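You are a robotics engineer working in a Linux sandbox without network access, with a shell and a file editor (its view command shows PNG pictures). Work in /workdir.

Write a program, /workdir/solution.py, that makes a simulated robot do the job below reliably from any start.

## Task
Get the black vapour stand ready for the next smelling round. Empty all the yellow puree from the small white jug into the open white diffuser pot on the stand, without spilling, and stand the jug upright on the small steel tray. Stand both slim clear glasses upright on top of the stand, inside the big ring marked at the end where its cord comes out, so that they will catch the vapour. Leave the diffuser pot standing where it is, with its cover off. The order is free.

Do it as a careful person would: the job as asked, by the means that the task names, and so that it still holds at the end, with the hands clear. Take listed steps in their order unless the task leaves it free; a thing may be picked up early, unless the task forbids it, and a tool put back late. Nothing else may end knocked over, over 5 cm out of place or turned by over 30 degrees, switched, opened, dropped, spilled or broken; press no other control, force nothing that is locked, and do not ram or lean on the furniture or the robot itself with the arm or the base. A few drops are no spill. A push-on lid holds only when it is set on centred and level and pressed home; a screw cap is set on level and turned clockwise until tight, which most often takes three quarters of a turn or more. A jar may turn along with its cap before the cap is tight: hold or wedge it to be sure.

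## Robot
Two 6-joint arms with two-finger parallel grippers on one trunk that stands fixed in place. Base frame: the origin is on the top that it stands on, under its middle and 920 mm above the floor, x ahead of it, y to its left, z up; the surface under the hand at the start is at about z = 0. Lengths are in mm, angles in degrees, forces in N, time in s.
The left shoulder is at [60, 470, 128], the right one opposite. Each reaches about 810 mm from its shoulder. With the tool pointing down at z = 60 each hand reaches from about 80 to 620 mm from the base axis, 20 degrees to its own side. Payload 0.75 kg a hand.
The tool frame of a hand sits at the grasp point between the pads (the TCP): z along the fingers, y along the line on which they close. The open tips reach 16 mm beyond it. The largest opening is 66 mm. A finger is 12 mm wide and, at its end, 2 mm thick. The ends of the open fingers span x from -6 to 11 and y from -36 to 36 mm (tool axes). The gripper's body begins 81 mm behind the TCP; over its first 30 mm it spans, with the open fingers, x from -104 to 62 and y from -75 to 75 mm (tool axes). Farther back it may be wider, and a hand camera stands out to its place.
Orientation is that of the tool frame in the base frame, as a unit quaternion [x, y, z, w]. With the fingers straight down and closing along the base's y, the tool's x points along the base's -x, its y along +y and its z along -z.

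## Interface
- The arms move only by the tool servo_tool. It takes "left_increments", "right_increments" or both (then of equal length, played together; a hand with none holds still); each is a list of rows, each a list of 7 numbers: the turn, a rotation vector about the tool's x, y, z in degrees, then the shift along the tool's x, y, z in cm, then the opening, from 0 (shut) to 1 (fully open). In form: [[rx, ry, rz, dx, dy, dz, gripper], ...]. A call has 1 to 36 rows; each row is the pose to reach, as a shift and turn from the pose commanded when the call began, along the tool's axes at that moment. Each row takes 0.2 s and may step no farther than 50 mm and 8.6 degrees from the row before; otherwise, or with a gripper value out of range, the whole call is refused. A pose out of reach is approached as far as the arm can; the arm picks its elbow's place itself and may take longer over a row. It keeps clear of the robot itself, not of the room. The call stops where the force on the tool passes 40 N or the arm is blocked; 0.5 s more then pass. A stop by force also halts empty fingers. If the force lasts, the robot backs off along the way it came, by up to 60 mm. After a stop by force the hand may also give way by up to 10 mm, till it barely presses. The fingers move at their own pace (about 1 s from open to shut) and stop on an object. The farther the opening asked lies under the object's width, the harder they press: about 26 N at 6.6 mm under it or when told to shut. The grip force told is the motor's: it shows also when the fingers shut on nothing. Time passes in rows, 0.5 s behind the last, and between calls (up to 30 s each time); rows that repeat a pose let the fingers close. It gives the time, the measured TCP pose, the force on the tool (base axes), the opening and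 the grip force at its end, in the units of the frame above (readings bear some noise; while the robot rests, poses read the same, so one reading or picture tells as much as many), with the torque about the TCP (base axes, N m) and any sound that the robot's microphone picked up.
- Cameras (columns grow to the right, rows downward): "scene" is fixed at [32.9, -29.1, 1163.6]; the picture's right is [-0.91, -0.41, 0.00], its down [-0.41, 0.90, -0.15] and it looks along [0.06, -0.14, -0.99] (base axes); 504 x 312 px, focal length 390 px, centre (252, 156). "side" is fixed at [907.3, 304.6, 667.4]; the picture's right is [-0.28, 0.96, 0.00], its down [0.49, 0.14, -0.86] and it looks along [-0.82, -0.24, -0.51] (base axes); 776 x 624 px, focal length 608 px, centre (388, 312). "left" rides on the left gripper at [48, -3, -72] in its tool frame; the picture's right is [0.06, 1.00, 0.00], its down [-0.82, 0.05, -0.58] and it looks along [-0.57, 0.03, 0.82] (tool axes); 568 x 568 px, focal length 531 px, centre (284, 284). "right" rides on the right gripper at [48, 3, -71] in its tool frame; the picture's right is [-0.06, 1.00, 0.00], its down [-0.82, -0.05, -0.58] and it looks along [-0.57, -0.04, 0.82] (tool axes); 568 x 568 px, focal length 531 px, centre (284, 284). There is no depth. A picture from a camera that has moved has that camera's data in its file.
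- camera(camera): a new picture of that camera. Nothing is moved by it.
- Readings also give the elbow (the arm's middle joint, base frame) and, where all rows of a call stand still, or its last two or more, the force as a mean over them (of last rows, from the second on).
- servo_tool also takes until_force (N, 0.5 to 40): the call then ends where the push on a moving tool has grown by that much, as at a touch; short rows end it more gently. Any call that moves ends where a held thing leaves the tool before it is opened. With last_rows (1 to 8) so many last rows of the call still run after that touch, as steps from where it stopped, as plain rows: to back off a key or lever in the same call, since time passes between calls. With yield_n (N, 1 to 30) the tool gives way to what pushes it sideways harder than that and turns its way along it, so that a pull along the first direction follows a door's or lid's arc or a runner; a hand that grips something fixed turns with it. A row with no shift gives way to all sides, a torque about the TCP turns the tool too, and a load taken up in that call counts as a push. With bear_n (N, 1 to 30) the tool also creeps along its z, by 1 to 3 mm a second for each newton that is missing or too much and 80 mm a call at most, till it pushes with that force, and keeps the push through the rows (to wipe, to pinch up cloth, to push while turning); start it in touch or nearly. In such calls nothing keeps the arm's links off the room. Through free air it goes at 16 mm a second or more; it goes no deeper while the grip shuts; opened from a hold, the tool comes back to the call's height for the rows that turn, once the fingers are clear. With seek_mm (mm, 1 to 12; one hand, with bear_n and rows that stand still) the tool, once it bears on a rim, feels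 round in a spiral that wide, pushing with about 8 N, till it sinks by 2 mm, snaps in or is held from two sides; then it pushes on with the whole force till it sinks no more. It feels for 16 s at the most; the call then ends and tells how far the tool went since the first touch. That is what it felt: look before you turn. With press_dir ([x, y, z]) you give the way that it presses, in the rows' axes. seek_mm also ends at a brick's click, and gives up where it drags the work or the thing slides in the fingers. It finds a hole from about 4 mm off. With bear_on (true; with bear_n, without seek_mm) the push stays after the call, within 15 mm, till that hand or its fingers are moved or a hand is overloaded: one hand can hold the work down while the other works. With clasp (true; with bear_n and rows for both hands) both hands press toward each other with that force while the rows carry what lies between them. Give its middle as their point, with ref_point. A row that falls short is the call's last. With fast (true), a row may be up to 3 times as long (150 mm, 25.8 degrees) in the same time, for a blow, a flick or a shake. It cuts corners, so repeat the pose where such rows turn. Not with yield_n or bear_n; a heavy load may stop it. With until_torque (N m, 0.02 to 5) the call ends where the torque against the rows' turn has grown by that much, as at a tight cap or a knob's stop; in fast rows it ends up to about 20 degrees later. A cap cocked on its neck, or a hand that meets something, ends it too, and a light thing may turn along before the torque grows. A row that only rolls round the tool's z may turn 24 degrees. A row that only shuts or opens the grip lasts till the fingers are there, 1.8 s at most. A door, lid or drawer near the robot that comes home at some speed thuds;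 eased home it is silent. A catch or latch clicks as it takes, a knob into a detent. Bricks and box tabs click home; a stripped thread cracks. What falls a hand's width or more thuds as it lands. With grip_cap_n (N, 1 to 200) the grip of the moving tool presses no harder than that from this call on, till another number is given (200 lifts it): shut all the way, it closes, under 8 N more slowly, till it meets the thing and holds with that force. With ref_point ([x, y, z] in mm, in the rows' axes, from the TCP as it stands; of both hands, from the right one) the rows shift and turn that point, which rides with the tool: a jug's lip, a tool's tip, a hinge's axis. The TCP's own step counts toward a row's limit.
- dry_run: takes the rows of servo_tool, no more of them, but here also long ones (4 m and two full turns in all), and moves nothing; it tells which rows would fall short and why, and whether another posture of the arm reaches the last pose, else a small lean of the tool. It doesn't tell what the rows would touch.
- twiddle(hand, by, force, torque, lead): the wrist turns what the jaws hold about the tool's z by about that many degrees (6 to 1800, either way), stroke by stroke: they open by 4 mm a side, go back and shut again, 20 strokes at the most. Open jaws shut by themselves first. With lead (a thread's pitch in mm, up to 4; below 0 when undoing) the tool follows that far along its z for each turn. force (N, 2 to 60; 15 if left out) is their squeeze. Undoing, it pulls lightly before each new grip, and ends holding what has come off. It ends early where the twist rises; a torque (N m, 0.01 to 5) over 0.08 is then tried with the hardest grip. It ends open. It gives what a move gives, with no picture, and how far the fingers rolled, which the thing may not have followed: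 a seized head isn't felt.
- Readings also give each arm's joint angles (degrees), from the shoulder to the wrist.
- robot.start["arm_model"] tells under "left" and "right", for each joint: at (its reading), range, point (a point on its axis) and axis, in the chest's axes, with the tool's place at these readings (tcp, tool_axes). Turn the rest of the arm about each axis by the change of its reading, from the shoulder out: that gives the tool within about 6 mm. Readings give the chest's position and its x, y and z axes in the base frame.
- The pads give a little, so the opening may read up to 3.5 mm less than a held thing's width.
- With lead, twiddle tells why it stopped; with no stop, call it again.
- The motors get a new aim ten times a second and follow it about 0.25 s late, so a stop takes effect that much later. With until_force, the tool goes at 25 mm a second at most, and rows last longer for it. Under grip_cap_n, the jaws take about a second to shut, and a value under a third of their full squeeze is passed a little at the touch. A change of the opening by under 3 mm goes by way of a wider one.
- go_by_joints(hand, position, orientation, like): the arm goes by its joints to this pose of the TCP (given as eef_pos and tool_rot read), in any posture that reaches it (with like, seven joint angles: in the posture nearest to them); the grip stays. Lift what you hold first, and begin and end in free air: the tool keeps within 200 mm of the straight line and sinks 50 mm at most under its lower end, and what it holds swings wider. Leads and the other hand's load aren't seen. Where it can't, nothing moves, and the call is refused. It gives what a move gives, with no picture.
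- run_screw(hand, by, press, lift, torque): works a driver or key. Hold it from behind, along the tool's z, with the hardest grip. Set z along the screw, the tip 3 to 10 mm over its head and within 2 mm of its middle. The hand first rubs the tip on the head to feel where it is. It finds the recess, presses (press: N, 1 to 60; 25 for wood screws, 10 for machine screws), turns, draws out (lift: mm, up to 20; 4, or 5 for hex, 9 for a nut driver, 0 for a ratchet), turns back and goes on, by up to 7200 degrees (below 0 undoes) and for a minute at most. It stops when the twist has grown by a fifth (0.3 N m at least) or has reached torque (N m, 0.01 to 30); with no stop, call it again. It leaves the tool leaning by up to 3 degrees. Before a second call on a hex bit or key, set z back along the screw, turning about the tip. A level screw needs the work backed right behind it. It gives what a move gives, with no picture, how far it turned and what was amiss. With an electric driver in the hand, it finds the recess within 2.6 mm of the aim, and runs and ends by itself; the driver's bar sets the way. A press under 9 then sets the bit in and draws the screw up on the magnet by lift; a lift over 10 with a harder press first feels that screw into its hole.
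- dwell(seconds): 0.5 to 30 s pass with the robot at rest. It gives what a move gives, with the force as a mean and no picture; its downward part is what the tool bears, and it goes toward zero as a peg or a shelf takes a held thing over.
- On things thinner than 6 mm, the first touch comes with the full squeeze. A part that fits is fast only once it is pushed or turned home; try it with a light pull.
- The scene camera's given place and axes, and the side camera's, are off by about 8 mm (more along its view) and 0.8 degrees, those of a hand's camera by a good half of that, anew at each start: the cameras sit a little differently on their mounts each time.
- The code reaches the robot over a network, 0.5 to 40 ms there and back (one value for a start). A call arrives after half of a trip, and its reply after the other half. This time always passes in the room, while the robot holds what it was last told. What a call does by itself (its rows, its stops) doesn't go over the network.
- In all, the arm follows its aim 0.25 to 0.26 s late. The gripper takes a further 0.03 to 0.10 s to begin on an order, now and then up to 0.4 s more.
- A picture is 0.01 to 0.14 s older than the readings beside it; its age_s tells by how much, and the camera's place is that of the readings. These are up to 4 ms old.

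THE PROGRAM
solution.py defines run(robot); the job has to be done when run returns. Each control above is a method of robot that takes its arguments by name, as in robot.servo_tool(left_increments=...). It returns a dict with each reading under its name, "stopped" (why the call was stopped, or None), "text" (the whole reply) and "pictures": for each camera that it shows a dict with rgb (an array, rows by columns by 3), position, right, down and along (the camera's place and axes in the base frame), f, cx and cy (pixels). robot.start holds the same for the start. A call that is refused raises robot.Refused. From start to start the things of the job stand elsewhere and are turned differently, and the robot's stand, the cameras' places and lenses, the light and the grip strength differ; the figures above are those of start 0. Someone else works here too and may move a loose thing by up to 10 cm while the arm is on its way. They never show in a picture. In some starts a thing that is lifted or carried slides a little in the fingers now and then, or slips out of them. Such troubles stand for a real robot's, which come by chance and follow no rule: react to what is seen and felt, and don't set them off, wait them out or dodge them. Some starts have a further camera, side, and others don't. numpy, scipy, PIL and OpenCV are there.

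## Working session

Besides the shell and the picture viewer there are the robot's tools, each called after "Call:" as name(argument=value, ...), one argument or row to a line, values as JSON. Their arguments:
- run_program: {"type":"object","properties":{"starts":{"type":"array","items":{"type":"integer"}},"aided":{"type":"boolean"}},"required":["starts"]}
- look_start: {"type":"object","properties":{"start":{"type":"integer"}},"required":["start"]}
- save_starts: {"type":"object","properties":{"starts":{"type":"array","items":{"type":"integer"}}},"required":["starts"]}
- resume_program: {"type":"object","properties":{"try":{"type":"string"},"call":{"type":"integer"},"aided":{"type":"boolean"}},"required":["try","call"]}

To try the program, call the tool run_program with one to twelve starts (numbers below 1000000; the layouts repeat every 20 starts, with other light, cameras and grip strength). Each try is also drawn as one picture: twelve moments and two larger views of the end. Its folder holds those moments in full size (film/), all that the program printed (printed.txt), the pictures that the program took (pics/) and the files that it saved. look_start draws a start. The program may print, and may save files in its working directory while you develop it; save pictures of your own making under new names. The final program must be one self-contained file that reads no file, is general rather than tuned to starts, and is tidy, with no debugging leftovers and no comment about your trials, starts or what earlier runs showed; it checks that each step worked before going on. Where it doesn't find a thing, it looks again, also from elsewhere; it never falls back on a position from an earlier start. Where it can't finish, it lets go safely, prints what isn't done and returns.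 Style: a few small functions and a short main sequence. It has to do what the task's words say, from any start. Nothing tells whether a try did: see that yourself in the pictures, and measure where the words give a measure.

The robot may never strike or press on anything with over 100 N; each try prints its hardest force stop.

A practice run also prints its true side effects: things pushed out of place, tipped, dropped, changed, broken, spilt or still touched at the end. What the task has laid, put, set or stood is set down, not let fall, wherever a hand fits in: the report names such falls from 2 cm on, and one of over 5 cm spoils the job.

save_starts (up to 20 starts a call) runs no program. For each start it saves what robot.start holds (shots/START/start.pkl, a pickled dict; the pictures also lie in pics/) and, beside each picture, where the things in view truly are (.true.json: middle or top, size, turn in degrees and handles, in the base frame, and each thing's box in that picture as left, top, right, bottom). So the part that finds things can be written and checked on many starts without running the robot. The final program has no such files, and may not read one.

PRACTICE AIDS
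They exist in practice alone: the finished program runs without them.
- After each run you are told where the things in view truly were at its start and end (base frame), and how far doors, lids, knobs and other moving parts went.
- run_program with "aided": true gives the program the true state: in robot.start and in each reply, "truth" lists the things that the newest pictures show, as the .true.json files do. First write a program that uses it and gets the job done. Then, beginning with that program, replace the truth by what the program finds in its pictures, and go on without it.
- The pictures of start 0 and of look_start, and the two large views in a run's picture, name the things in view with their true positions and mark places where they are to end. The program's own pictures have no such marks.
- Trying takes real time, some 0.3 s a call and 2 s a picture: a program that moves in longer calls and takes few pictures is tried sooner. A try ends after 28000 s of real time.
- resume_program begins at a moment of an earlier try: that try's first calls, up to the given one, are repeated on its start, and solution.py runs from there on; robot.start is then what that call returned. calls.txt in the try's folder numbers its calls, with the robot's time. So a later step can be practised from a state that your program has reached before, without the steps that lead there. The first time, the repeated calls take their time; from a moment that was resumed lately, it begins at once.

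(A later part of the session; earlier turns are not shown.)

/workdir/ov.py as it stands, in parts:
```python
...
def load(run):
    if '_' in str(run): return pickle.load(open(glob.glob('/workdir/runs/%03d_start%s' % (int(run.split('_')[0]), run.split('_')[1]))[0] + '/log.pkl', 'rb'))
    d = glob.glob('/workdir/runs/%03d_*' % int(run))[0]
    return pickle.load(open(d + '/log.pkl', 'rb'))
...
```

```bash
cd /workdir && for s in 411 413 414 403; do echo "=== $s"; f=runs/054_start$s/printed.txt; n=$(grep -n "cannot be brought" $f | head -1 | cut -d: -f1); sed -n "$((n-22)),$((n+2))p" $f | sed -E 's/ +/ /g' | grep -v -E "> sight|settle" | cut -c1-190; done
```

```text
=== 411
 378 595 #261 slide to [107.2 -46. 105.5] err [-0.1 0.1 -3.4] F [-1.9, 1.5, -8.2] w 49.7
 378 595 #262 slide to [107.2 -46. 105.5] err [ 0.6 -0.1 0.6] F [0.9, -5.8, -5.8] w 49.7
 378 597 #263 refine [left@64] lying glass (82.5 -0.2 20.5 y98 t92.4) [0 12 0] (18.4 0.0 49.8 y180 t92.4) -> [0.40 (80.2 -0.5 20.5 y98 t92.4)]
 380 598 #264 slide to [ 95.9 -45.5 61.6] err [0.6 1.7 5.6] F [3.5, -20.2, -0.6] w 49.7
 381 599 #265 slide to [ 95.9 -45.5 61.6] err [-0.7 1.3 6.8] F [-1.5, 12.4, -5.4] w 49.7
 381 599 #266 slide to [ 95.9 -45.5 61.6] err [-0.7 -0.8 11.6] F [-2.7, 20.3, -2.0] w 49.7
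 382 600 #267 slide to [ 95.9 -45.5 61.6] err [-0.9 -0.5 4.7] F [-1.7, 17.1, -1.8] w 49.7
 383 601 #268 slide to [ 95.9 -45.5 61.6] err [-1.1 0. 2.8] F [-0.9, 7.3, 3.4] w 49.7
 384 601 #269 slide to [ 95.9 -45.5 61.6] err [ 0. -0.7 0.2] F [-2.2, 9.1, 2.5] w 49.7
 384 602 #270 refine [left@65] lying glass (80.2 -0.5 20.5 y98 t92.4) [0 12 0] (18.4 0.0 49.8 y180 t92.4) -> [0.42 (82.6 -0.2 20.5 y97 t92.4)]
 385 604 #271 slide to [ 89.6 -45. 27.4] err [ 2.8 -1.3 2.7] F [1.1, -4.4, 6.0] w 49.7
 386 604 #272 slide to [ 89.6 -45. 27.4] err [ 0.9 -0.9 -0.6] F [-0.6, 5.4, 1.9] w 49.7
 388 606 #273 jaws w 34.6 f 33.1
 388 606 #273 > lift left
 389 608 #274 slide to [ 90.2 -44.9 55.8] err [ -0.8 4.4 -20.4] F [-0.6, 7.3, -6.9] w 34.6
 391 611 #275 slide to [ 90.2 -44.9 171.4] err [ 0.5 -2.1 -20.3] F [-0.3, 8.3, -8.5] w 34.6
 391 611 #275 > put left arr98 arr98
 391 611 #275 ! put the second glass cannot be brought to its place
 391 611 #275 ! move_glass the second glass cannot be brought to its place
stand the second glass in the ring: the second glass cannot be brought to its place
=== 413
 368 587 #265 feel grip [-7.5 -2.1 60.2] thing (241.3 -212.2 152.3 y29 t1.6)
 368 587 #265 > set_down right (242.4 -212.3 75.0 y30 t0.0) 16.00
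 370 589 #266 slide to [ 236.9 -217.9 183.2] err [ 0.6 -0.4 1.4] F [-3.8, -0.2, 4.7] w 37.4
 371 591 #267 slide to [ 236.9 -217.9 171.2] err [-0.4 0.4 0.3] F [1.1, -2.4, 5.9] w 37.4
 372 592 #268 slide to [ 236.9 -217.9 159.2] err [-1. 0.9 0.2] F [0.8, -1.8, 6.3] w 37.4
 374 593 #269 slide to [ 236.9 -217.9 148. ] err [-0.8 0.1 0.3] F [-0.4, -1.1, 5.3] w 37.4
 375 594 #270 slide to [ 236.9 -217.9 144. ] err [-0.6 -0.2 -0.3] F [0.9, -1.3, 6.2] w 37.4
 376 596 #271 slide to [ 236.9 -217.9 140. ] err [-0.9 -0.5 0.3] F [0.6, -2.0, 6.3] w 37.4
 377 596 #272 slide to [ 236.9 -217.9 136. ] err [0.3 0.2 0.6] F [-0.9, -0.8, 5.1] w 37.4
 378 597 #273 slide to [ 236.9 -217.9 132. ] err [ 0.2 -0.3 -0.2] F [-0.8, -1.3, 6.2] w 37.4
 378 598 #274 slide to [ 236.9 -217.9 128. ] err [ 0.6 -0.3 -0.2] F [2.1, -1.6, 7.4] w 37.4
 379 599 #275 slide to [ 236.9 -217.9 124. ] err [0.1 0.4 0.1] F [-0.3, -1.1, 7.0] w 37.4
 380 600 #276 slide to [ 236.9 -217.9 120. ] err [ 0.5 -0.4 -0.4] F [0.7, -1.3, 7.4] w 37.4
 381 601 #277 slide to [ 236.9 -217.9 116. ] err [ 0.4 0.3 -0.4] F [1.8, -2.2, 7.3] w 37.4
 381 601 #277 ! set_down the second glass met no ground
 381 601 #277 ! put the second glass met no ground
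 381 601 #277 ! move_glass the second glass met no ground
stand the second glass in the ring: the second glass met no ground
 381 601 #277 > lift right
 383 603 #278 slide to [ 237.3 -217.6 145.6] err [ -0.4 -3.4 -11.8] F [-3.4, 5.1, -11.4] w 37.4
 384 606 #279 slide to [ 237.3 -217.6 225.2] err [ 1.2 0.4 -13.6] F [5.9, 3.0, -8.6] w 37.4
 384 606 #279 > put right arr289 arr289
 384 606 #279 ! put the second glass cannot be brought to its place
stand the second glass in the ring: the second glass cannot be brought to its place
 384 606 #279 > put right arr289 arr289
=== 414
 362 552 #268 feel grip [-7.9 -3.6 64.4] thing (243.0 61.2 153.6 y-29 t0.9)
 362 552 #268 > set_down left (242.8 56.7 75.0 y-29 t0.0) 16.00
 364 554 #269 slide to [234.1 57.4 187.4] err [ 0.5 1.1 -0.8] F [0.6, -2.6, 5.1] w 35.7
 366 556 #270 slide to [234.1 57.4 175.4] err [ 0.4 0.6 -1.8] F [-0.7, -3.1, 3.7] w 35.7
 367 558 #271 slide to [234.1 57.4 163.4] err [ 0.2 -0.2 -2.1] F [0.7, -2.0, 4.3] w 35.7
 368 559 #272 slide to [234.1 57.4 154.5] err [-0.4 -0.7 -1.7] F [0.8, -3.0, 5.5] w 35.7
 369 560 #273 slide to [234.1 57.4 150.5] err [-0.8 -0.3 -1.8] F [0.5, -2.5, 4.3] w 35.7
 370 561 #274 slide to [234.1 57.4 146.5] err [-0.6 0.4 -2.3] F [0.2, -3.3, 5.0] w 35.7
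 371 562 #275 slide to [234.1 57.4 142.5] err [-0.7 0.1 -1.4] F [0.2, -2.9, 4.3] w 35.7
 372 563 #276 slide to [234.1 57.4 138.5] err [-0.6 0.6 -2. ] F [0.9, -3.2, 4.5] w 35.7
 373 563 #277 slide to [234.1 57.4 134.5] err [-0.7 -0.2 -2.5] F [-0.1, -2.0, 5.0] w 35.7
 374 564 #278 slide to [234.1 57.4 130.5] err [-0.3 0. -1.9] F [0.2, -2.1, 5.2] w 35.7
 375 565 #279 slide to [234.1 57.4 126.5] err [-0.5 -0.1 -2.9] F [1.2, 0.0, 4.9] w 35.7
 376 566 #280 slide to [234.1 57.4 122.5] err [-0.5 -0. -2.9] F [0.3, -3.4, 4.6] w 35.7
 376 566 #280 ! set_down the second glass met no ground
 376 566 #280 ! put the second glass met no ground
 376 566 #280 ! move_glass the second glass met no ground
stand the second glass in the ring: the second glass met no ground
 376 566 #280 > lift left
 377 568 #281 slide to [233.6 57.4 149.6] err [ 0.6 3.3 -19.4] F [-0.7, 1.0, -9.1] w 35.7
 379 570 #282 slide to [233.6 57.4 229.5] err [ 0.4 -0.7 -20.8] F [-0.7, 0.4, -9.2] w 35.7
 379 570 #282 > put left arr361 arr361
 379 570 #282 ! put the second glass cannot be brought to its place
stand the second glass in the ring: the second glass cannot be brought to its place
 379 570 #282 > put left arr361 arr361
=== 403
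 380 595 #261 refine [left@58] lying glass (117.8 81.7 20.5 y3 t92.4) [0 12 0] (18.4 0.0 49.8 y180 t92.4) -> [0.42 (117.9 81.0 20.5 y4 t92.4)]
 381 596 #262 slide to [70.6 86.7 61.6] err [-0.6 1.2 -0.2] F [-1.1, -0.6, 5.2] w 49.8
 381 598 #263 refine [left@59] lying glass (117.9 81.0 20.5 y4 t92.4) [0 12 0] (18.4 0.0 49.8 y180 t92.4) -> [0.41 (117.7 83.4 20.5 y5 t92.4)]
 383 600 #264 slide to [72.4 80.9 27.4] err [-0.6 0.6 -1.8] F [-1.2, 0.1, 4.9] w 49.8
 384 600 #265 slide to [72.4 80.9 27.4] err [-0.5 0.2 -2.9] F [0.2, -5.4, 2.5] w 49.8
 385 601 #266 slide to [72.4 80.9 27.4] err [ 0.4 0.5 -2.8] F [-0.2, -6.0, 1.3] w 49.8
 386 601 #267 slide to [72.4 80.9 27.4] err [ 0.2 0.6 -2.8] F [0.0, -5.5, -2.2] w 49.8
 386 602 #268 slide to [72.4 80.9 27.4] err [ 0.3 0.7 -2.8] F [0.8, -9.9, -2.5] w 49.8
 387 602 #269 slide to [72.4 80.9 27.4] err [-0.8 1.1 -3.3] F [-1.8, -5.2, -4.3] w 49.8
 388 604 #270 jaws w 36.1 f 24.1
 388 604 #270 > lift left
 390 606 #271 slide to [72.3 81.6 54.7] err [ 0.7 4.3 -8.2] F [1.5, -0.3, -8.7] w 36.1
 392 609 #272 slide to [ 72.3 81.6 168.9] err [ 1.4 -0.5 -10.6] F [1.1, -1.1, -7.8] w 36.1
 392 609 #272 > put left arr540 arr540
 400 620 #279 go_along travel left 4 [ 94.1 15. 114.9 -86.2 95. 129.5] at [235.1 113.7 207.8]
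 400 621 #280 TRUTH aroma glass (235.0, 109.0, 213.0) 158.0 1
 400 621 #280 feel grip [-6. -0.4 38. ] thing (240.7 113.4 169.7 y-9 t0.8)
 400 621 #280 ! put the second glass cannot be brought to its place
 400 621 #280 ! move_glass the second glass cannot be brought to its place
stand the second glass in the ring: the second glass cannot be brought to its place
```

```bash
cd /workdir && for s in 413 414 403; do echo "=== $s"; f=runs/054_start$s/printed.txt; sed -E 's/ +/ /g' $f | awk '/DROP/{p=1} /cannot be brought/{exit} p' | grep -E "DROP|TRUTH aroma|lying glass|> grasp|feel|jaws w 3|set_down|> find" | grep -v "> seek" | cut -c1-165; done
```

```text
=== 413
 124 219 #93 DROP first glass (4.9 -172.7 92.5 y100 t4.1) tilt 3.7385976440655266
 135 228 #100 > find first glass
 137 231 #102 TRUTH aroma glass (85.0, -208.0, 18.0) -104.0 92
 137 234 #102 search [right@24] lying glass arr758 -> [[0.62 (40.9 -191.6 20.5 y158 t92.4)] [0.35 (114.5 -222.7 20.5 y-25 t92.4)] [0.34 (60.0 -1.2 20.5 y66 t92.4)]]
 140 241 #105 search [right@25] lying glass arr90 -> [[0.52 (41.0 -190.8 20.5 y157 t92.4)] [0.32 (59.4 -199.3 20.5 y158 t92.4)] [0.31 (111.5 -221.6 20.5 y-24 t92.4)]
 140 261 #107 > grasp right first glass (41.0 -190.8 20.5 y157 t92.4) (-7.0 0.0 45.0 y0 t115.0) [ 56.2 -19. 119.3 26.9 85.8 -104.3]
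 154 272 #112 refine [right@28] lying glass (41.0 -190.8 20.5 y157 t92.4) [0 12 0] (18.4 0.0 49.8 y180 t92.4) -> [0.46 (41.6 -189.6 20.5 y158 t92.4)]
 156 275 #114 refine [right@29] lying glass (41.6 -189.6 20.5 y158 t92.4) [0 12 0] (18.4 0.0 49.8 y180 t92.4) -> [0.40 (41.5 -189.7 20.5 y158 t92.4)]
 160 278 #116 jaws w 36.2 f 33.1
 174 296 #124 TRUTH aroma glass (327.0, -216.0, 215.0) -105.0 1
 174 300 #124 feel grip [-10. 1.3 65.2] thing (329.2 -217.3 147.1 y70 t1.3)
 176 305 #126 TRUTH aroma glass (325.0, -217.0, 218.0) -105.0 2
 176 306 #126 feel grip [-11.1 2.6 65.1] thing (327.6 -218.1 149.7 y70 t2.3)
 176 306 #126 > set_down right (327.8 -217.5 75.0 y70 t0.0) 16.00
 190 321 #138 ! set_down the first glass met no ground
 205 341 #145 TRUTH aroma glass (53.0, -162.0, 164.0) -134.0 91
 205 343 #145 feel grip [-11.1 2.6 65.1] thing (19.6 -106.6 165.2 y106 t92.5)
 205 343 #145 > set_down right (17.1 -107.3 20.5 y120 t92.4) 16.00
 224 363 #158 > find first glass
 226 366 #161 TRUTH aroma glass (53.0, -156.0, 18.0) 21.0 92
 226 367 #161 search [right@33] lying glass arr617 -> [[0.58 (30.2 -115.1 20.5 y120 t92.4)] [0.39 (16.4 -95.0 20.5 y123 t92.4)] [0.33 (83.2 -56.6 20.5 y60 t92.4)]]
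 229 372 #163 search [right@34] lying glass arr90 -> [[0.54 (29.7 -115.4 20.5 y119 t92.4)] [0.39 (41.3 -129.8 20.5 y117 t92.4)] [0.30 (69.5 -183.7 20.5 y-57 t92.4)]]
 229 387 #165 > grasp right first glass (29.7 -115.4 20.5 y119 t92.4) (-7.0 0.0 60.0 y180 t115.0) [ 71.9 -29.9 127.7 22. 64.6 126.2]
 248 402 #174 refine [right@37] lying glass (29.7 -115.4 20.5 y119 t92.4) [0 12 0] (18.4 0.0 49.8 y180 t92.4) -> [0.41 (29.9 -115.3 20.5 y121 t92.4)]
 249 405 #176 refine [right@38] lying glass (29.9 -115.3 20.5 y121 t92.4) [0 12 0] (18.4 0.0 49.8 y180 t92.4) -> [0.42 (32.1 -114.0 20.5 y119 t92.4)]
 253 408 #178 jaws w 35.5 f 32.8
 261 421 #184 TRUTH aroma glass (310.0, -221.0, 214.0) -151.0 1
 261 421 #184 feel grip [-7.4 0.5 61.8] thing (311.2 -224.0 163.8 y30 t1.1)
 261 421 #184 > set_down right (313.4 -225.9 75.0 y30 t0.0) 16.00
 278 443 #198 > find first glass
 282 450 #202 TRUTH aroma glass (313.0, -220.0, 124.0) -151.0 0
 282 451 #202 > find second glass
 286 461 #207 > grasp right second glass (76.3 -68.5 0.0 y100 t0.0) (3.0 0.0 72.0 y180 t180.0) [ 87.8 8.8 84.2 0. 87. -12.2]
 302 478 #223 jaws w 34.4 f 33.2
 309 484 #227 DROP second glass (110.5 -92.4 191.6 y95 t8.2) tilt 4.995416557426909
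 317 490 #232 > find second glass
 318 492 #234 TRUTH aroma glass (123.0, -171.0, 18.0) -153.0 92
 318 496 #234 search [right@46] lying glass arr639 -> [[0.25 (118.4 -168.5 20.5 y-126 t92.4)] [0.24 (135.1 -189.6 20.5 y-58 t92.4)] [0.18 (108.4 -148.5 20.5 y163 t92
 320 501 #236 search [right@47] lying glass arr187 -> [[0.40 (97.0 -114.5 20.5 y116 t92.4)] [0.21 (95.2 -136.2 20.5 y152 t92.4)] [0.16 (126.7 -139.0 20.5 y25 t92.4)]
 324 507 #239 search [right@48] lying glass arr90 -> [[0.58 (100.1 -130.8 20.5 y119 t92.4)] [0.37 (139.8 -203.0 20.5 y-64 t92.4)] [0.21 (127.0 -183.1 20.5 y-64 t92.4
 326 512 #241 search [right@49] lying glass arr292 -> [[0.61 (99.0 -128.7 20.5 y119 t92.4)] [0.40 (111.3 -149.2 20.5 y119 t92.4)] [0.26 (131.1 -164.1 20.5 y132 t92.4
 330 517 #244 search [right@50] lying glass arr90 -> [[0.60 (100.8 -130.5 20.5 y118 t92.4)] [0.43 (106.2 -146.4 20.5 y122 t92.4)] [0.35 (136.7 -196.3 20.5 y-60 t92.4
 330 546 #246 > grasp right second glass (100.8 -130.5 20.5 y118 t92.4) (-8.8 -1.9 30.0 y12 t115.0) [ 68.5 -32.5 130.1 16. 56.5 -58.2]
 349 560 #250 refine [right@53] lying glass (100.8 -130.5 20.5 y118 t92.4) [0 12 0] (18.4 0.0 49.8 y180 t92.4) -> [0.42 (102.9 -129.4 20.5 y118 t92.4)]
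 350 562 #252 refine [right@54] lying glass (102.9 -129.4 20.5 y118 t92.4) [0 12 0] (18.4 0.0 49.8 y180 t92.4) -> [0.38 (101.5 -130.1 20.5 y120 t92.4)]
 354 566 #255 jaws w 37.4 f 32.8
 363 577 #261 TRUTH aroma glass (252.0, -226.0, 214.0) -50.0 2
 363 579 #261 feel grip [-7.3 -1.8 54.7] thing (253.2 -228.0 139.8 y-10 t1.1)
 368 586 #265 TRUTH aroma glass (241.0, -208.0, 232.0) -11.0 1
 368 587 #265 feel grip [-7.5 -2.1 60.2] thing (241.3 -212.2 152.3 y29 t1.6)
 368 587 #265 > set_down right (242.4 -212.3 75.0 y30 t0.0) 16.00
 381 601 #277 ! set_down the second glass met no ground
=== 414
 138 224 #105 DROP first glass (44.3 171.3 95.6 y-99 t12.3) tilt 12.59788439317983
 148 233 #112 > find first glass
 150 236 #114 TRUTH aroma glass (-48.0, 173.0, 18.0) 82.0 92
 150 242 #114 search [left@25] lying glass arr716 -> [[0.33 (19.9 105.6 20.5 y50 t92.4)] [0.29 (10.6 100.3 20.5 y110 t92.4)] [0.23 (25.0 119.9 20.5 y60 t92.4)]]
 152 247 #116 search [left@26] lying glass arr356 -> [[0.56 (1.5 177.6 20.5 y2 t92.4)] [0.41 (17.4 175.6 20.5 y-0 t92.4)] [0.31 (-101.8 159.0 20.5 y180 t92.4)]]
 156 253 #119 search [left@27] lying glass arr90 -> [[0.51 (4.4 176.2 20.5 y2 t92.4)] [0.31 (-16.3 173.3 20.5 y0 t92.4)] [0.30 (-0.3 145.5 20.5 y-16 t92.4)]]
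 156 271 #121 > grasp left first glass (4.4 176.2 20.5 y2 t92.4) (-7.0 0.0 60.0 y180 t130.0) [135.1 14.8 85.8 -29.2 110.6 -45.4]
 172 281 #128 refine [left@30] lying glass (4.4 176.2 20.5 y2 t92.4) [0 12 0] (18.4 0.0 49.8 y180 t92.4) -> [0.50 (4.5 174.8 20.5 y1 t92.4)]
 173 284 #130 refine [left@31] lying glass (4.5 174.8 20.5 y1 t92.4) [0 12 0] (18.4 0.0 49.8 y180 t92.4) -> [0.53 (4.5 174.7 20.5 y1 t92.4)]
 177 287 #132 jaws w 35.5 f 27.2
 186 300 #139 TRUTH aroma glass (309.0, 71.0, 214.0) -75.0 1
 186 303 #139 feel grip [-6.2 0. 61.1] thing (311.7 71.7 163.6 y-70 t0.7)
 186 303 #139 > set_down left (313.6 70.9 75.0 y-69 t0.0) 16.00
 206 323 #155 > find first glass
 210 328 #159 TRUTH aroma glass (314.0, 69.0, 124.0) -74.0 0
 210 328 #159 > find second glass
 214 340 #165 > grasp left second glass (17.7 104.3 0.0 y40 t0.0) (3.0 0.0 72.0 y180 t180.0) [ 96.3 1.4 93.7 -0. 84.9 136.3]
 232 358 #180 jaws w 34.6 f 26.7
 240 368 #186 DROP second glass (234.3 63.2 152.8 y-29 t6.1) tilt 5.0121208178826056
 249 375 #191 > find second glass
 250 377 #193 TRUTH aroma glass (136.0, 221.0, 18.0) 56.0 92
 250 381 #193 search [left@39] lying glass arr1148 -> [[0.47 (423.1 -4.2 20.5 y102 t92.4)] [0.44 (425.1 72.3 20.5 y-100 t92.4)] [0.33 (381.7 101.2 95.5 y-14 t92.4)]]
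 259 394 #199 search [right@40] lying glass arr90 -> [[0.35 (387.5 -87.1 20.5 y-105 t92.4)] [0.25 (420.0 -82.7 20.5 y-92 t92.4)] [0.17 (366.6 -101.9 20.5 y-131 t92.4
 267 404 #205 search [left@41] lying glass arr1114 -> [[0.39 (435.3 -88.2 20.5 y24 t92.4)] [0.36 (382.4 -33.8 95.5 y41 t92.4)] [0.34 (266.6 -79.5 95.5 y-176 t92.4)]]
 275 413 #210 search [right@42] lying glass arr90 -> [[0.29 (367.4 -74.8 20.5 y112 t92.4)] [0.24 (332.7 -55.0 20.5 y118 t92.4)] [0.22 (401.3 -38.3 20.5 y71 t92.4)]]
 281 423 #215 search [left@43] lying glass arr367 -> [[0.42 (276.9 -148.0 20.5 y-6 t92.4)] [0.37 (401.5 -119.7 20.5 y-108 t92.4)] [0.36 (351.8 16.5 95.5 y86 t92.4)]]
 288 431 #220 search [right@44] lying glass arr90 -> [[0.25 (179.7 -192.4 20.5 y-160 t92.4)] [0.22 (265.2 -145.6 20.5 y12 t92.4)] [0.19 (201.1 -152.1 20.5 y166 t92.4
 294 445 #225 search [left@45] lying glass arr1294 -> [[0.38 (217.2 -55.0 95.5 y-87 t92.4)] [0.37 (177.3 -72.7 20.5 y127 t92.4)] [0.32 (226.8 13.9 95.5 y100 t92.4)]]
 300 453 #227 search [left@46] lying glass arr90 -> [[0.33 (232.3 39.4 95.5 y104 t92.4)] [0.29 (219.2 -78.5 95.5 y-84 t92.4)] [0.28 (210.9 34.0 95.5 y105 t92.4)]]
 302 461 #229 search [left@47] lying glass arr720 -> [[0.52 (182.7 192.6 20.5 y-35 t92.4)] [0.42 (-18.8 1.9 20.5 y48 t92.4)] [0.38 (-18.3 2.3 20.5 y-1 t92.4)]]
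 308 468 #232 search [left@48] lying glass arr90 -> [[0.49 (97.1 251.8 20.5 y147 t92.4)] [0.45 (196.3 190.7 20.5 y-31 t92.4)] [0.29 (202.0 235.9 20.5 y-2 t92.4)]]
 312 474 #235 search [left@49] lying glass arr304 -> [[0.30 (266.0 125.8 95.5 y-163 t92.4)] [0.30 (305.1 131.0 95.5 y-35 t92.4)] [0.27 (350.7 90.7 95.5 y-22 t92.4)]]
 319 482 #241 search [right@50] lying glass arr243 -> [[0.55 (99.0 246.0 20.5 y148 t92.4)] [0.45 (208.4 206.7 95.5 y124 t92.4)] [0.42 (202.4 -66.9 95.5 y179 t92.4)]]
 326 489 #246 search [left@51] lying glass arr90 -> [[0.59 (96.0 251.2 20.5 y146 t92.4)] [0.39 (198.3 175.1 20.5 y-38 t92.4)] [0.30 (207.0 214.4 20.5 y-5 t92.4)]]
 326 510 #248 > grasp left second glass (96.0 251.2 20.5 y146 t92.4) (-8.8 -1.9 30.0 y12 t102.0) [ 75.1 -4.3 102.4 0.6 100.6 -137.8]
 345 528 #254 refine [left@54] lying glass (96.0 251.2 20.5 y146 t92.4) [0 12 0] (18.4 0.0 49.8 y180 t92.4) -> [0.38 (94.9 249.6 20.5 y149 t92.4)]
 347 531 #256 refine [left@55] lying glass (94.9 249.6 20.5 y149 t92.4) [0 12 0] (18.4 0.0 49.8 y180 t92.4) -> [0.44 (95.0 249.8 20.5 y148 t92.4)]
 351 533 #258 jaws w 35.9 f 27.1
 360 546 #266 TRUTH aroma glass (257.0, 76.0, 213.0) 89.0 1
 360 548 #266 feel grip [-7.9 -2.8 60.5] thing (250.7 82.0 131.8 y-29 t1.1)
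 362 551 #268 TRUTH aroma glass (249.0, 54.0, 239.0) 88.0 2
 362 552 #268 feel grip [-7.9 -3.6 64.4] thing (243.0 61.2 153.6 y-29 t0.9)
 362 552 #268 > set_down left (242.8 56.7 75.0 y-29 t0.0) 16.00
 376 566 #280 ! set_down the second glass met no ground
=== 403
 129 216 #96 DROP first glass (75.6 262.9 112.9 y-80 t3.9) tilt 3.0721031506802303
 137 222 #101 > find first glass
 139 224 #103 TRUTH aroma glass (147.0, 334.0, 18.0) 141.0 92
 139 226 #103 search [left@24] lying glass arr869 -> [[0.37 (106.8 265.3 20.5 y-115 t92.4)] [0.24 (114.5 320.7 20.5 y152 t92.4)] [0.22 (123.0 319.1 20.5 y111 t92.4)]
 142 230 #105 search [left@25] lying glass arr508 -> [[0.16 (124.4 311.4 20.5 y107 t92.4)] [0.13 (-72.7 151.6 20.5 y-79 t92.4)] [0.13 (-97.4 124.7 20.5 y-110 t92.4)]
 144 235 #107 search [left@26] lying glass arr200 -> [[0.35 (160.9 362.8 20.5 y59 t92.4)] [0.25 (202.6 295.9 95.5 y88 t92.4)] [0.24 (201.8 228.7 95.5 y-78 t92.4)]]
 149 241 #111 search [left@27] lying glass arr822 -> [[0.39 (-107.5 396.4 20.5 y-177 t92.4)] [0.33 (-125.1 407.8 20.5 y176 t92.4)] [0.25 (-0.7 370.0 20.5 y-9 t92.4)]
 154 247 #114 search [left@28] lying glass arr90 -> [[0.31 (-123.2 433.9 20.5 y172 t92.4)] [0.30 (-108.7 400.4 20.5 y-174 t92.4)] [0.29 (-0.8 436.6 20.5 y15 t92.4)]]
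 158 254 #117 search [left@29] lying glass arr271 -> [[0.59 (120.8 295.8 20.5 y-119 t92.4)] [0.31 (184.0 375.7 20.5 y78 t92.4)] [0.30 (129.9 299.6 20.5 y-84 t92.4)]]
 160 259 #119 search [left@30] lying glass arr90 -> [[0.61 (120.1 296.0 20.5 y-121 t92.4)] [0.37 (161.8 362.3 20.5 y58 t92.4)] [0.36 (170.1 403.2 20.5 y69 t92.4)]]
 160 306 #121 > grasp left first glass (120.1 296.0 20.5 y-121 t92.4) (-7.0 0.0 15.0 y180 t75.0) [ 80.3 -27. 122.2 -8.2 94.3 -40.9]
 191 328 #127 refine [left@33] lying glass (120.1 296.0 20.5 y-121 t92.4) [0 12 0] (18.4 0.0 49.8 y180 t92.4) -> [0.34 (118.9 296.8 20.5 y-125 t92.4)]
 192 331 #129 refine [left@34] lying glass (118.9 296.8 20.5 y-125 t92.4) [0 12 0] (18.4 0.0 49.8 y180 t92.4) -> [0.33 (119.2 296.8 20.5 y-122 t92.4)]
 196 334 #131 jaws w 37.9 f 24.2
 201 341 #135 TRUTH aroma glass (39.0, 219.0, 158.0) 113.0 92
 201 342 #135 feel grip [-8.1 -0. 14.6] thing (0.1 195.7 161.4 y-168 t92.0)
 201 342 #135 > set_down left (-2.3 191.5 20.5 y-150 t92.4) 16.00
 220 360 #148 > find first glass
 221 362 #150 TRUTH aroma glass (39.0, 212.0, 18.0) 109.0 92
 221 366 #150 search [left@36] lying glass arr772 -> [[0.64 (-1.2 189.8 20.5 y-151 t92.4)] [0.44 (-16.6 180.9 20.5 y-152 t92.4)] [0.41 (11.1 201.5 20.5 y-158 t92.4)]
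 224 372 #152 search [left@37] lying glass arr90 -> [[0.64 (-3.5 191.1 20.5 y-151 t92.4)] [0.42 (14.9 202.2 20.5 y-152 t92.4)] [0.33 (60.3 225.9 20.5 y30 t92.4)]]
 224 385 #154 > grasp left first glass (-3.5 191.1 20.5 y-151 t92.4) (-7.0 0.0 60.0 y0 t130.0) [ 45.8 -24. 129.2 40.5 88.8 -111.6]
 240 397 #161 refine [left@40] lying glass (-3.5 191.1 20.5 y-151 t92.4) [0 12 0] (18.4 0.0 49.8 y180 t92.4) -> [0.36 (-3.3 190.8 20.5 y-151 t92.4)]
 242 400 #163 refine [left@41] lying glass (-3.3 190.8 20.5 y-151 t92.4) [0 12 0] (18.4 0.0 49.8 y180 t92.4) -> [0.38 (-3.6 191.4 20.5 y-151 t92.4)]
 245 403 #165 jaws w 35.1 f 24.2
 255 419 #172 TRUTH aroma glass (326.0, 113.0, 209.0) 138.0 0
 255 421 #172 feel grip [-6.4 -0.1 62.8] thing (330.1 121.1 157.3 y-28 t1.1)
 255 421 #172 > set_down left (332.1 115.3 75.0 y-29 t0.0) 16.00
 276 443 #188 > find first glass
 280 448 #192 TRUTH aroma glass (329.0, 106.0, 124.0) 137.0 0
 280 449 #192 > find second glass
 281 456 #196 > grasp left second glass (99.9 76.9 0.0 y-80 t0.0) (3.0 0.0 72.0 y180 t180.0) [84.2 7.5 85.9 -0. 86.6 4.2]
 300 478 #213 jaws w 34.5 f 24.4
 306 486 #217 DROP second glass (200.3 97.8 139.3 y-46 t8.8) tilt 9.218282051795887
 314 493 #222 > find second glass
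 316 495 #224 TRUTH aroma glass (62.0, 77.0, 18.0) -95.0 92
 316 499 #224 search [left@49] lying glass arr1230 -> [[0.44 (394.1 -66.8 20.5 y42 t92.4)] [0.37 (202.1 112.9 95.5 y83 t92.4)] [0.36 (257.0 -84.9 20.5 y156 t92.4)]]
 324 507 #229 search [right@50] lying glass arr90 -> [[0.24 (346.6 -35.8 20.5 y128 t92.4)] [0.20 (420.8 -131.3 20.5 y-52 t92.4)] [0.15 (389.6 -96.5 20.5 y6 t92.4)]]
 330 514 #234 search [left@51] lying glass arr259 -> [[0.34 (302.6 172.1 95.5 y18 t92.4)] [0.29 (286.6 161.7 95.5 y-48 t92.4)] [0.28 (305.0 145.2 95.5 y11 t92.4)]]
 333 517 #236 search [left@52] lying glass arr587 -> [[0.40 (379.0 108.1 95.5 y-54 t92.4)] [0.39 (373.1 120.8 95.5 y-94 t92.4)] [0.32 (382.8 293.7 95.5 y67 t92.4)]]
 339 526 #241 search [left@53] lying glass arr90 -> [[0.29 (365.4 117.7 95.5 y-66 t92.4)] [0.27 (364.1 95.8 95.5 y-101 t92.4)] [0.27 (380.3 86.0 95.5 y-65 t92.4)]]
 345 536 #246 search [right@54] lying glass arr888 -> [[0.51 (116.2 84.2 20.5 y5 t92.4)] [0.46 (218.4 242.6 95.5 y124 t92.4)] [0.41 (197.1 134.9 95.5 y-167 t92.4)]]
 348 541 #248 search [right@55] lying glass arr90 -> [[0.62 (117.8 81.7 20.5 y3 t92.4)] [0.46 (2.6 69.4 20.5 y-169 t92.4)] [0.29 (17.4 33.8 20.5 y-146 t92.4)]]
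 348 572 #250 > grasp left second glass (117.8 81.7 20.5 y3 t92.4) (-8.8 -1.9 45.0 y12 t90.0) [ 90.4 -4.9 102. -3.3 71.1 -85.8]
 380 595 #261 refine [left@58] lying glass (117.8 81.7 20.5 y3 t92.4) [0 12 0] (18.4 0.0 49.8 y180 t92.4) -> [0.42 (117.9 81.0 20.5 y4 t92.4)]
 381 598 #263 refine [left@59] lying glass (117.9 81.0 20.5 y4 t92.4) [0 12 0] (18.4 0.0 49.8 y180 t92.4) -> [0.41 (117.7 83.4 20.5 y5 t92.4)]
 388 604 #270 jaws w 36.1 f 24.1
 400 621 #280 TRUTH aroma glass (235.0, 109.0, 213.0) 158.0 1
 400 621 #280 feel grip [-6. -0.4 38. ] thing (240.7 113.4 169.7 y-9 t0.8)
```

```bash
cd /workdir && sed -E 's/ +/ /g' runs/054_start409/printed.txt | awk '/DROP/{p=1} p' | grep -E "DROP|TRUTH aroma|\[\[0\.[5-9].*t92|refine.*lying|> grasp|feel|jaws w|set_down|> find|stand the" | grep -v -E "> seek|w 6[56]" | cut -c1-150 | head -60; ls -la runs/054_start413/log.pkl runs/054_start414/log.pkl runs/054_start403/log.pkl runs/054_start409/log.pkl; python3 - <<'EOF'
import pickle
for s in (413,):
    L=pickle.load(open('/workdir/runs/054_start%d/log.pkl'%s,'rb')); print([i for i,r in enumerate(L['views']) if r['held']])
EOF
```

```text
 138 225 #107 DROP first glass (81.6 67.1 87.3 y-82 t8.6) tilt 9.121163772812732
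 139 226 #108 jaws w 41.0 f 0.1
 142 228 #110 jaws w 0.0 f 13.1
stand the first glass in the ring: the first glass is not in the fingers
 149 234 #115 > find first glass
 150 237 #117 TRUTH aroma glass (145.0, 106.0, 23.0) -69.0 83
 150 242 #117 search [left@24] lying glass arr744 -> [[0.59 (96.0 84.8 20.5 y-152 t92.4)] [0.40 (166.8 123.9 20.5 y30 t92.4)] [0.27 (118.1 105.7 20.5 
 155 250 #120 search [left@25] lying glass arr90 -> [[0.59 (95.6 87.9 20.5 y-157 t92.4)] [0.41 (170.8 124.0 20.5 y28 t92.4)] [0.39 (211.1 129.3 20.5 y
 155 302 #122 > grasp left first glass (95.6 87.9 20.5 y-157 t92.4) (-7.0 0.0 30.0 y0 t90.0) [ 78.5 2.7 92.2 2.4 84.7 101.8]
 191 325 #126 jaws w 50.7 f 0.0
 192 327 #128 refine [left@28] lying glass (95.6 87.9 20.5 y-157 t92.4) [0 12 0] (18.4 0.0 49.8 y180 t92.4) -> [0.56 (96.8 85.9 20.5 y-150 t92.4)]
 194 330 #130 refine [left@29] lying glass (96.8 85.9 20.5 y-150 t92.4) [0 12 0] (18.4 0.0 49.8 y180 t92.4) -> [0.49 (96.5 86.3 20.5 y-149 t92.4)]
 197 333 #132 jaws w 35.7 f 21.3
 203 341 #137 TRUTH aroma glass (-21.0, 126.0, 151.0) -53.0 123
 203 343 #137 feel grip [-7.3 -0. 30.9] thing (-71.0 127.8 165.2 y172 t92.2)
 203 343 #137 > set_down left (-73.4 127.9 20.5 y180 t92.4) 16.00
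 215 357 #146 jaws w 50.6 f 0.6
 221 363 #150 > find first glass
 223 366 #153 TRUTH aroma glass (-19.0, 129.0, 18.0) -90.0 92
 226 372 #155 search [left@32] lying glass arr90 -> [[0.55 (-75.0 132.4 20.5 y178 t92.4)] [0.35 (-57.1 129.2 20.5 y-179 t92.4)] [0.32 (4.9 130.2 20.5 
 226 392 #157 > grasp left first glass (-75.0 132.4 20.5 y178 t92.4) (-7.0 0.0 60.0 y0 t130.0) [ 71.8 2.7 102.3 39.3 91.9 -114.8]
 246 406 #164 jaws w 50.7 f 0.0
 247 409 #166 refine [left@35] lying glass (-75.0 132.4 20.5 y178 t92.4) [0 12 0] (18.4 0.0 49.8 y180 t92.4) -> [0.29 (-75.0 132.8 20.5 y178 t92.4)]
stand the first glass in the ring: the first glass is not seen where it was
 249 410 #167 jaws w 50.7 f 0.0
 253 414 #171 > find first glass
 256 420 #174 search [left@36] lying glass arr599 -> [[0.55 (-74.8 133.1 20.5 y179 t92.4)] [0.38 (-58.1 133.5 20.5 y179 t92.4)] [0.35 (-2.0 130.8 20.5
 260 426 #177 search [left@37] lying glass arr90 -> [[0.55 (-75.9 133.4 20.5 y178 t92.4)] [0.46 (-92.8 131.0 20.5 y-179 t92.4)] [0.39 (-57.8 135.8 20.
 260 452 #179 > grasp left first glass (-75.9 133.4 20.5 y178 t92.4) (-7.0 0.0 60.0 y0 t130.0) [ 71.8 2.2 102.8 39.4 91.6 -114.6]
 281 469 #181 jaws w 50.5 f 0.1
 282 472 #183 refine [left@40] lying glass (-75.9 133.4 20.5 y178 t92.4) [0 12 0] (18.4 0.0 49.8 y180 t92.4) -> [0.30 (-75.9 132.9 20.5 y178 t92.4)]
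stand the first glass in the ring: the first glass is not seen where it was
 284 473 #184 jaws w 50.5 f 0.0
 288 477 #188 > find first glass
 292 482 #192 search [left@41] lying glass arr435 -> [[0.59 (-77.1 132.2 20.5 y178 t92.4)] [0.42 (-94.7 130.8 20.5 y-179 t92.4)] [0.23 (-78.5 113.8 20
 295 485 #194 search [left@42] lying glass arr90 -> [[0.55 (-75.9 132.4 20.5 y179 t92.4)] [0.46 (39.0 127.9 20.5 y-4 t92.4)] [0.31 (2.3 131.9 20.5 y-0
 295 506 #196 > grasp left first glass (-75.9 132.4 20.5 y179 t92.4) (-7.0 0.0 60.0 y0 t130.0) [ 71.6 1.7 103.5 39.6 91. -114.1]
 313 520 #200 jaws w 50.6 f 0.1
 314 524 #202 refine [left@45] lying glass (-75.9 132.4 20.5 y179 t92.4) [0 12 0] (18.4 0.0 49.8 y180 t92.4) -> [0.30 (-75.9 133.2 20.5 y178 t92.4)]
stand the first glass in the ring: the first glass is not seen where it was
 316 525 #203 jaws w 50.6 f 0.1
 320 529 #207 > find second glass
 323 538 #212 > grasp left second glass (129.8 220.7 0.0 y-20 t0.0) (2.9 0.0 72.8 y180 t165.0) [ 88.9 -25.1 121.2 -14.3 78.7 71. ]
 339 552 #225 jaws w 34.5 f 20.5
 347 560 #230 DROP second glass (202.3 17.7 185.2 y-46 t6.8) tilt 3.519250267391995
 348 561 #231 jaws w 41.4 f 0.1
 351 564 #233 jaws w 0.1 f 10.6
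stand the second glass in the ring: the second glass is not in the fingers
 354 566 #235 > find second glass
 356 568 #237 TRUTH aroma glass (226.0, 32.0, 127.0) 90.0 26
stand the second glass in the ring: the second glass was not seen
 609 889 #437 > find second glass
 844 1128 #627 search [right@141] lying glass arr310 -> [[0.51 (369.7 58.9 95.5 y-78 t92.4)] [0.47 (338.0 179.2 95.5 y108 t92.4)] [0.47 (413.3 104.1 2
stand the second glass in the ring: the second glass was not seen
 892 1169 #667 > find second glass
stand the second glass in the ring: the second glass was not seen
 1170 1442 #898 > find second glass
stand the second glass in the ring: the second glass was not seen
 1470 1732 #1137 > find first glass
 1472 1735 #1139 search [left@252] lying glass arr773 -> [[0.54 (-74.2 132.8 20.5 y177 t92.4)] [0.43 (-58.1 131.4 20.5 y178 t92.4)] [0.38 (-3.3 131.2 
-rw-r--r-- 1 agent agent 23361105 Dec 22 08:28 runs/054_start403/log.pkl
-rw-r--r-- 1 agent agent 22828813 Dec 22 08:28 runs/054_start413/log.pkl
-rw-r--r-- 1 agent agent 21957444 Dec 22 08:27 runs/054_start414/log.pkl
[30, 31, 32, 39, 55, 56]ls: cannot access 'runs/054_start409/log.pkl': No such file or directory
```

```bash
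cd /workdir && python3 ov.py 54_413 28 29 30 39 54 55
```

```text
(no output)
```

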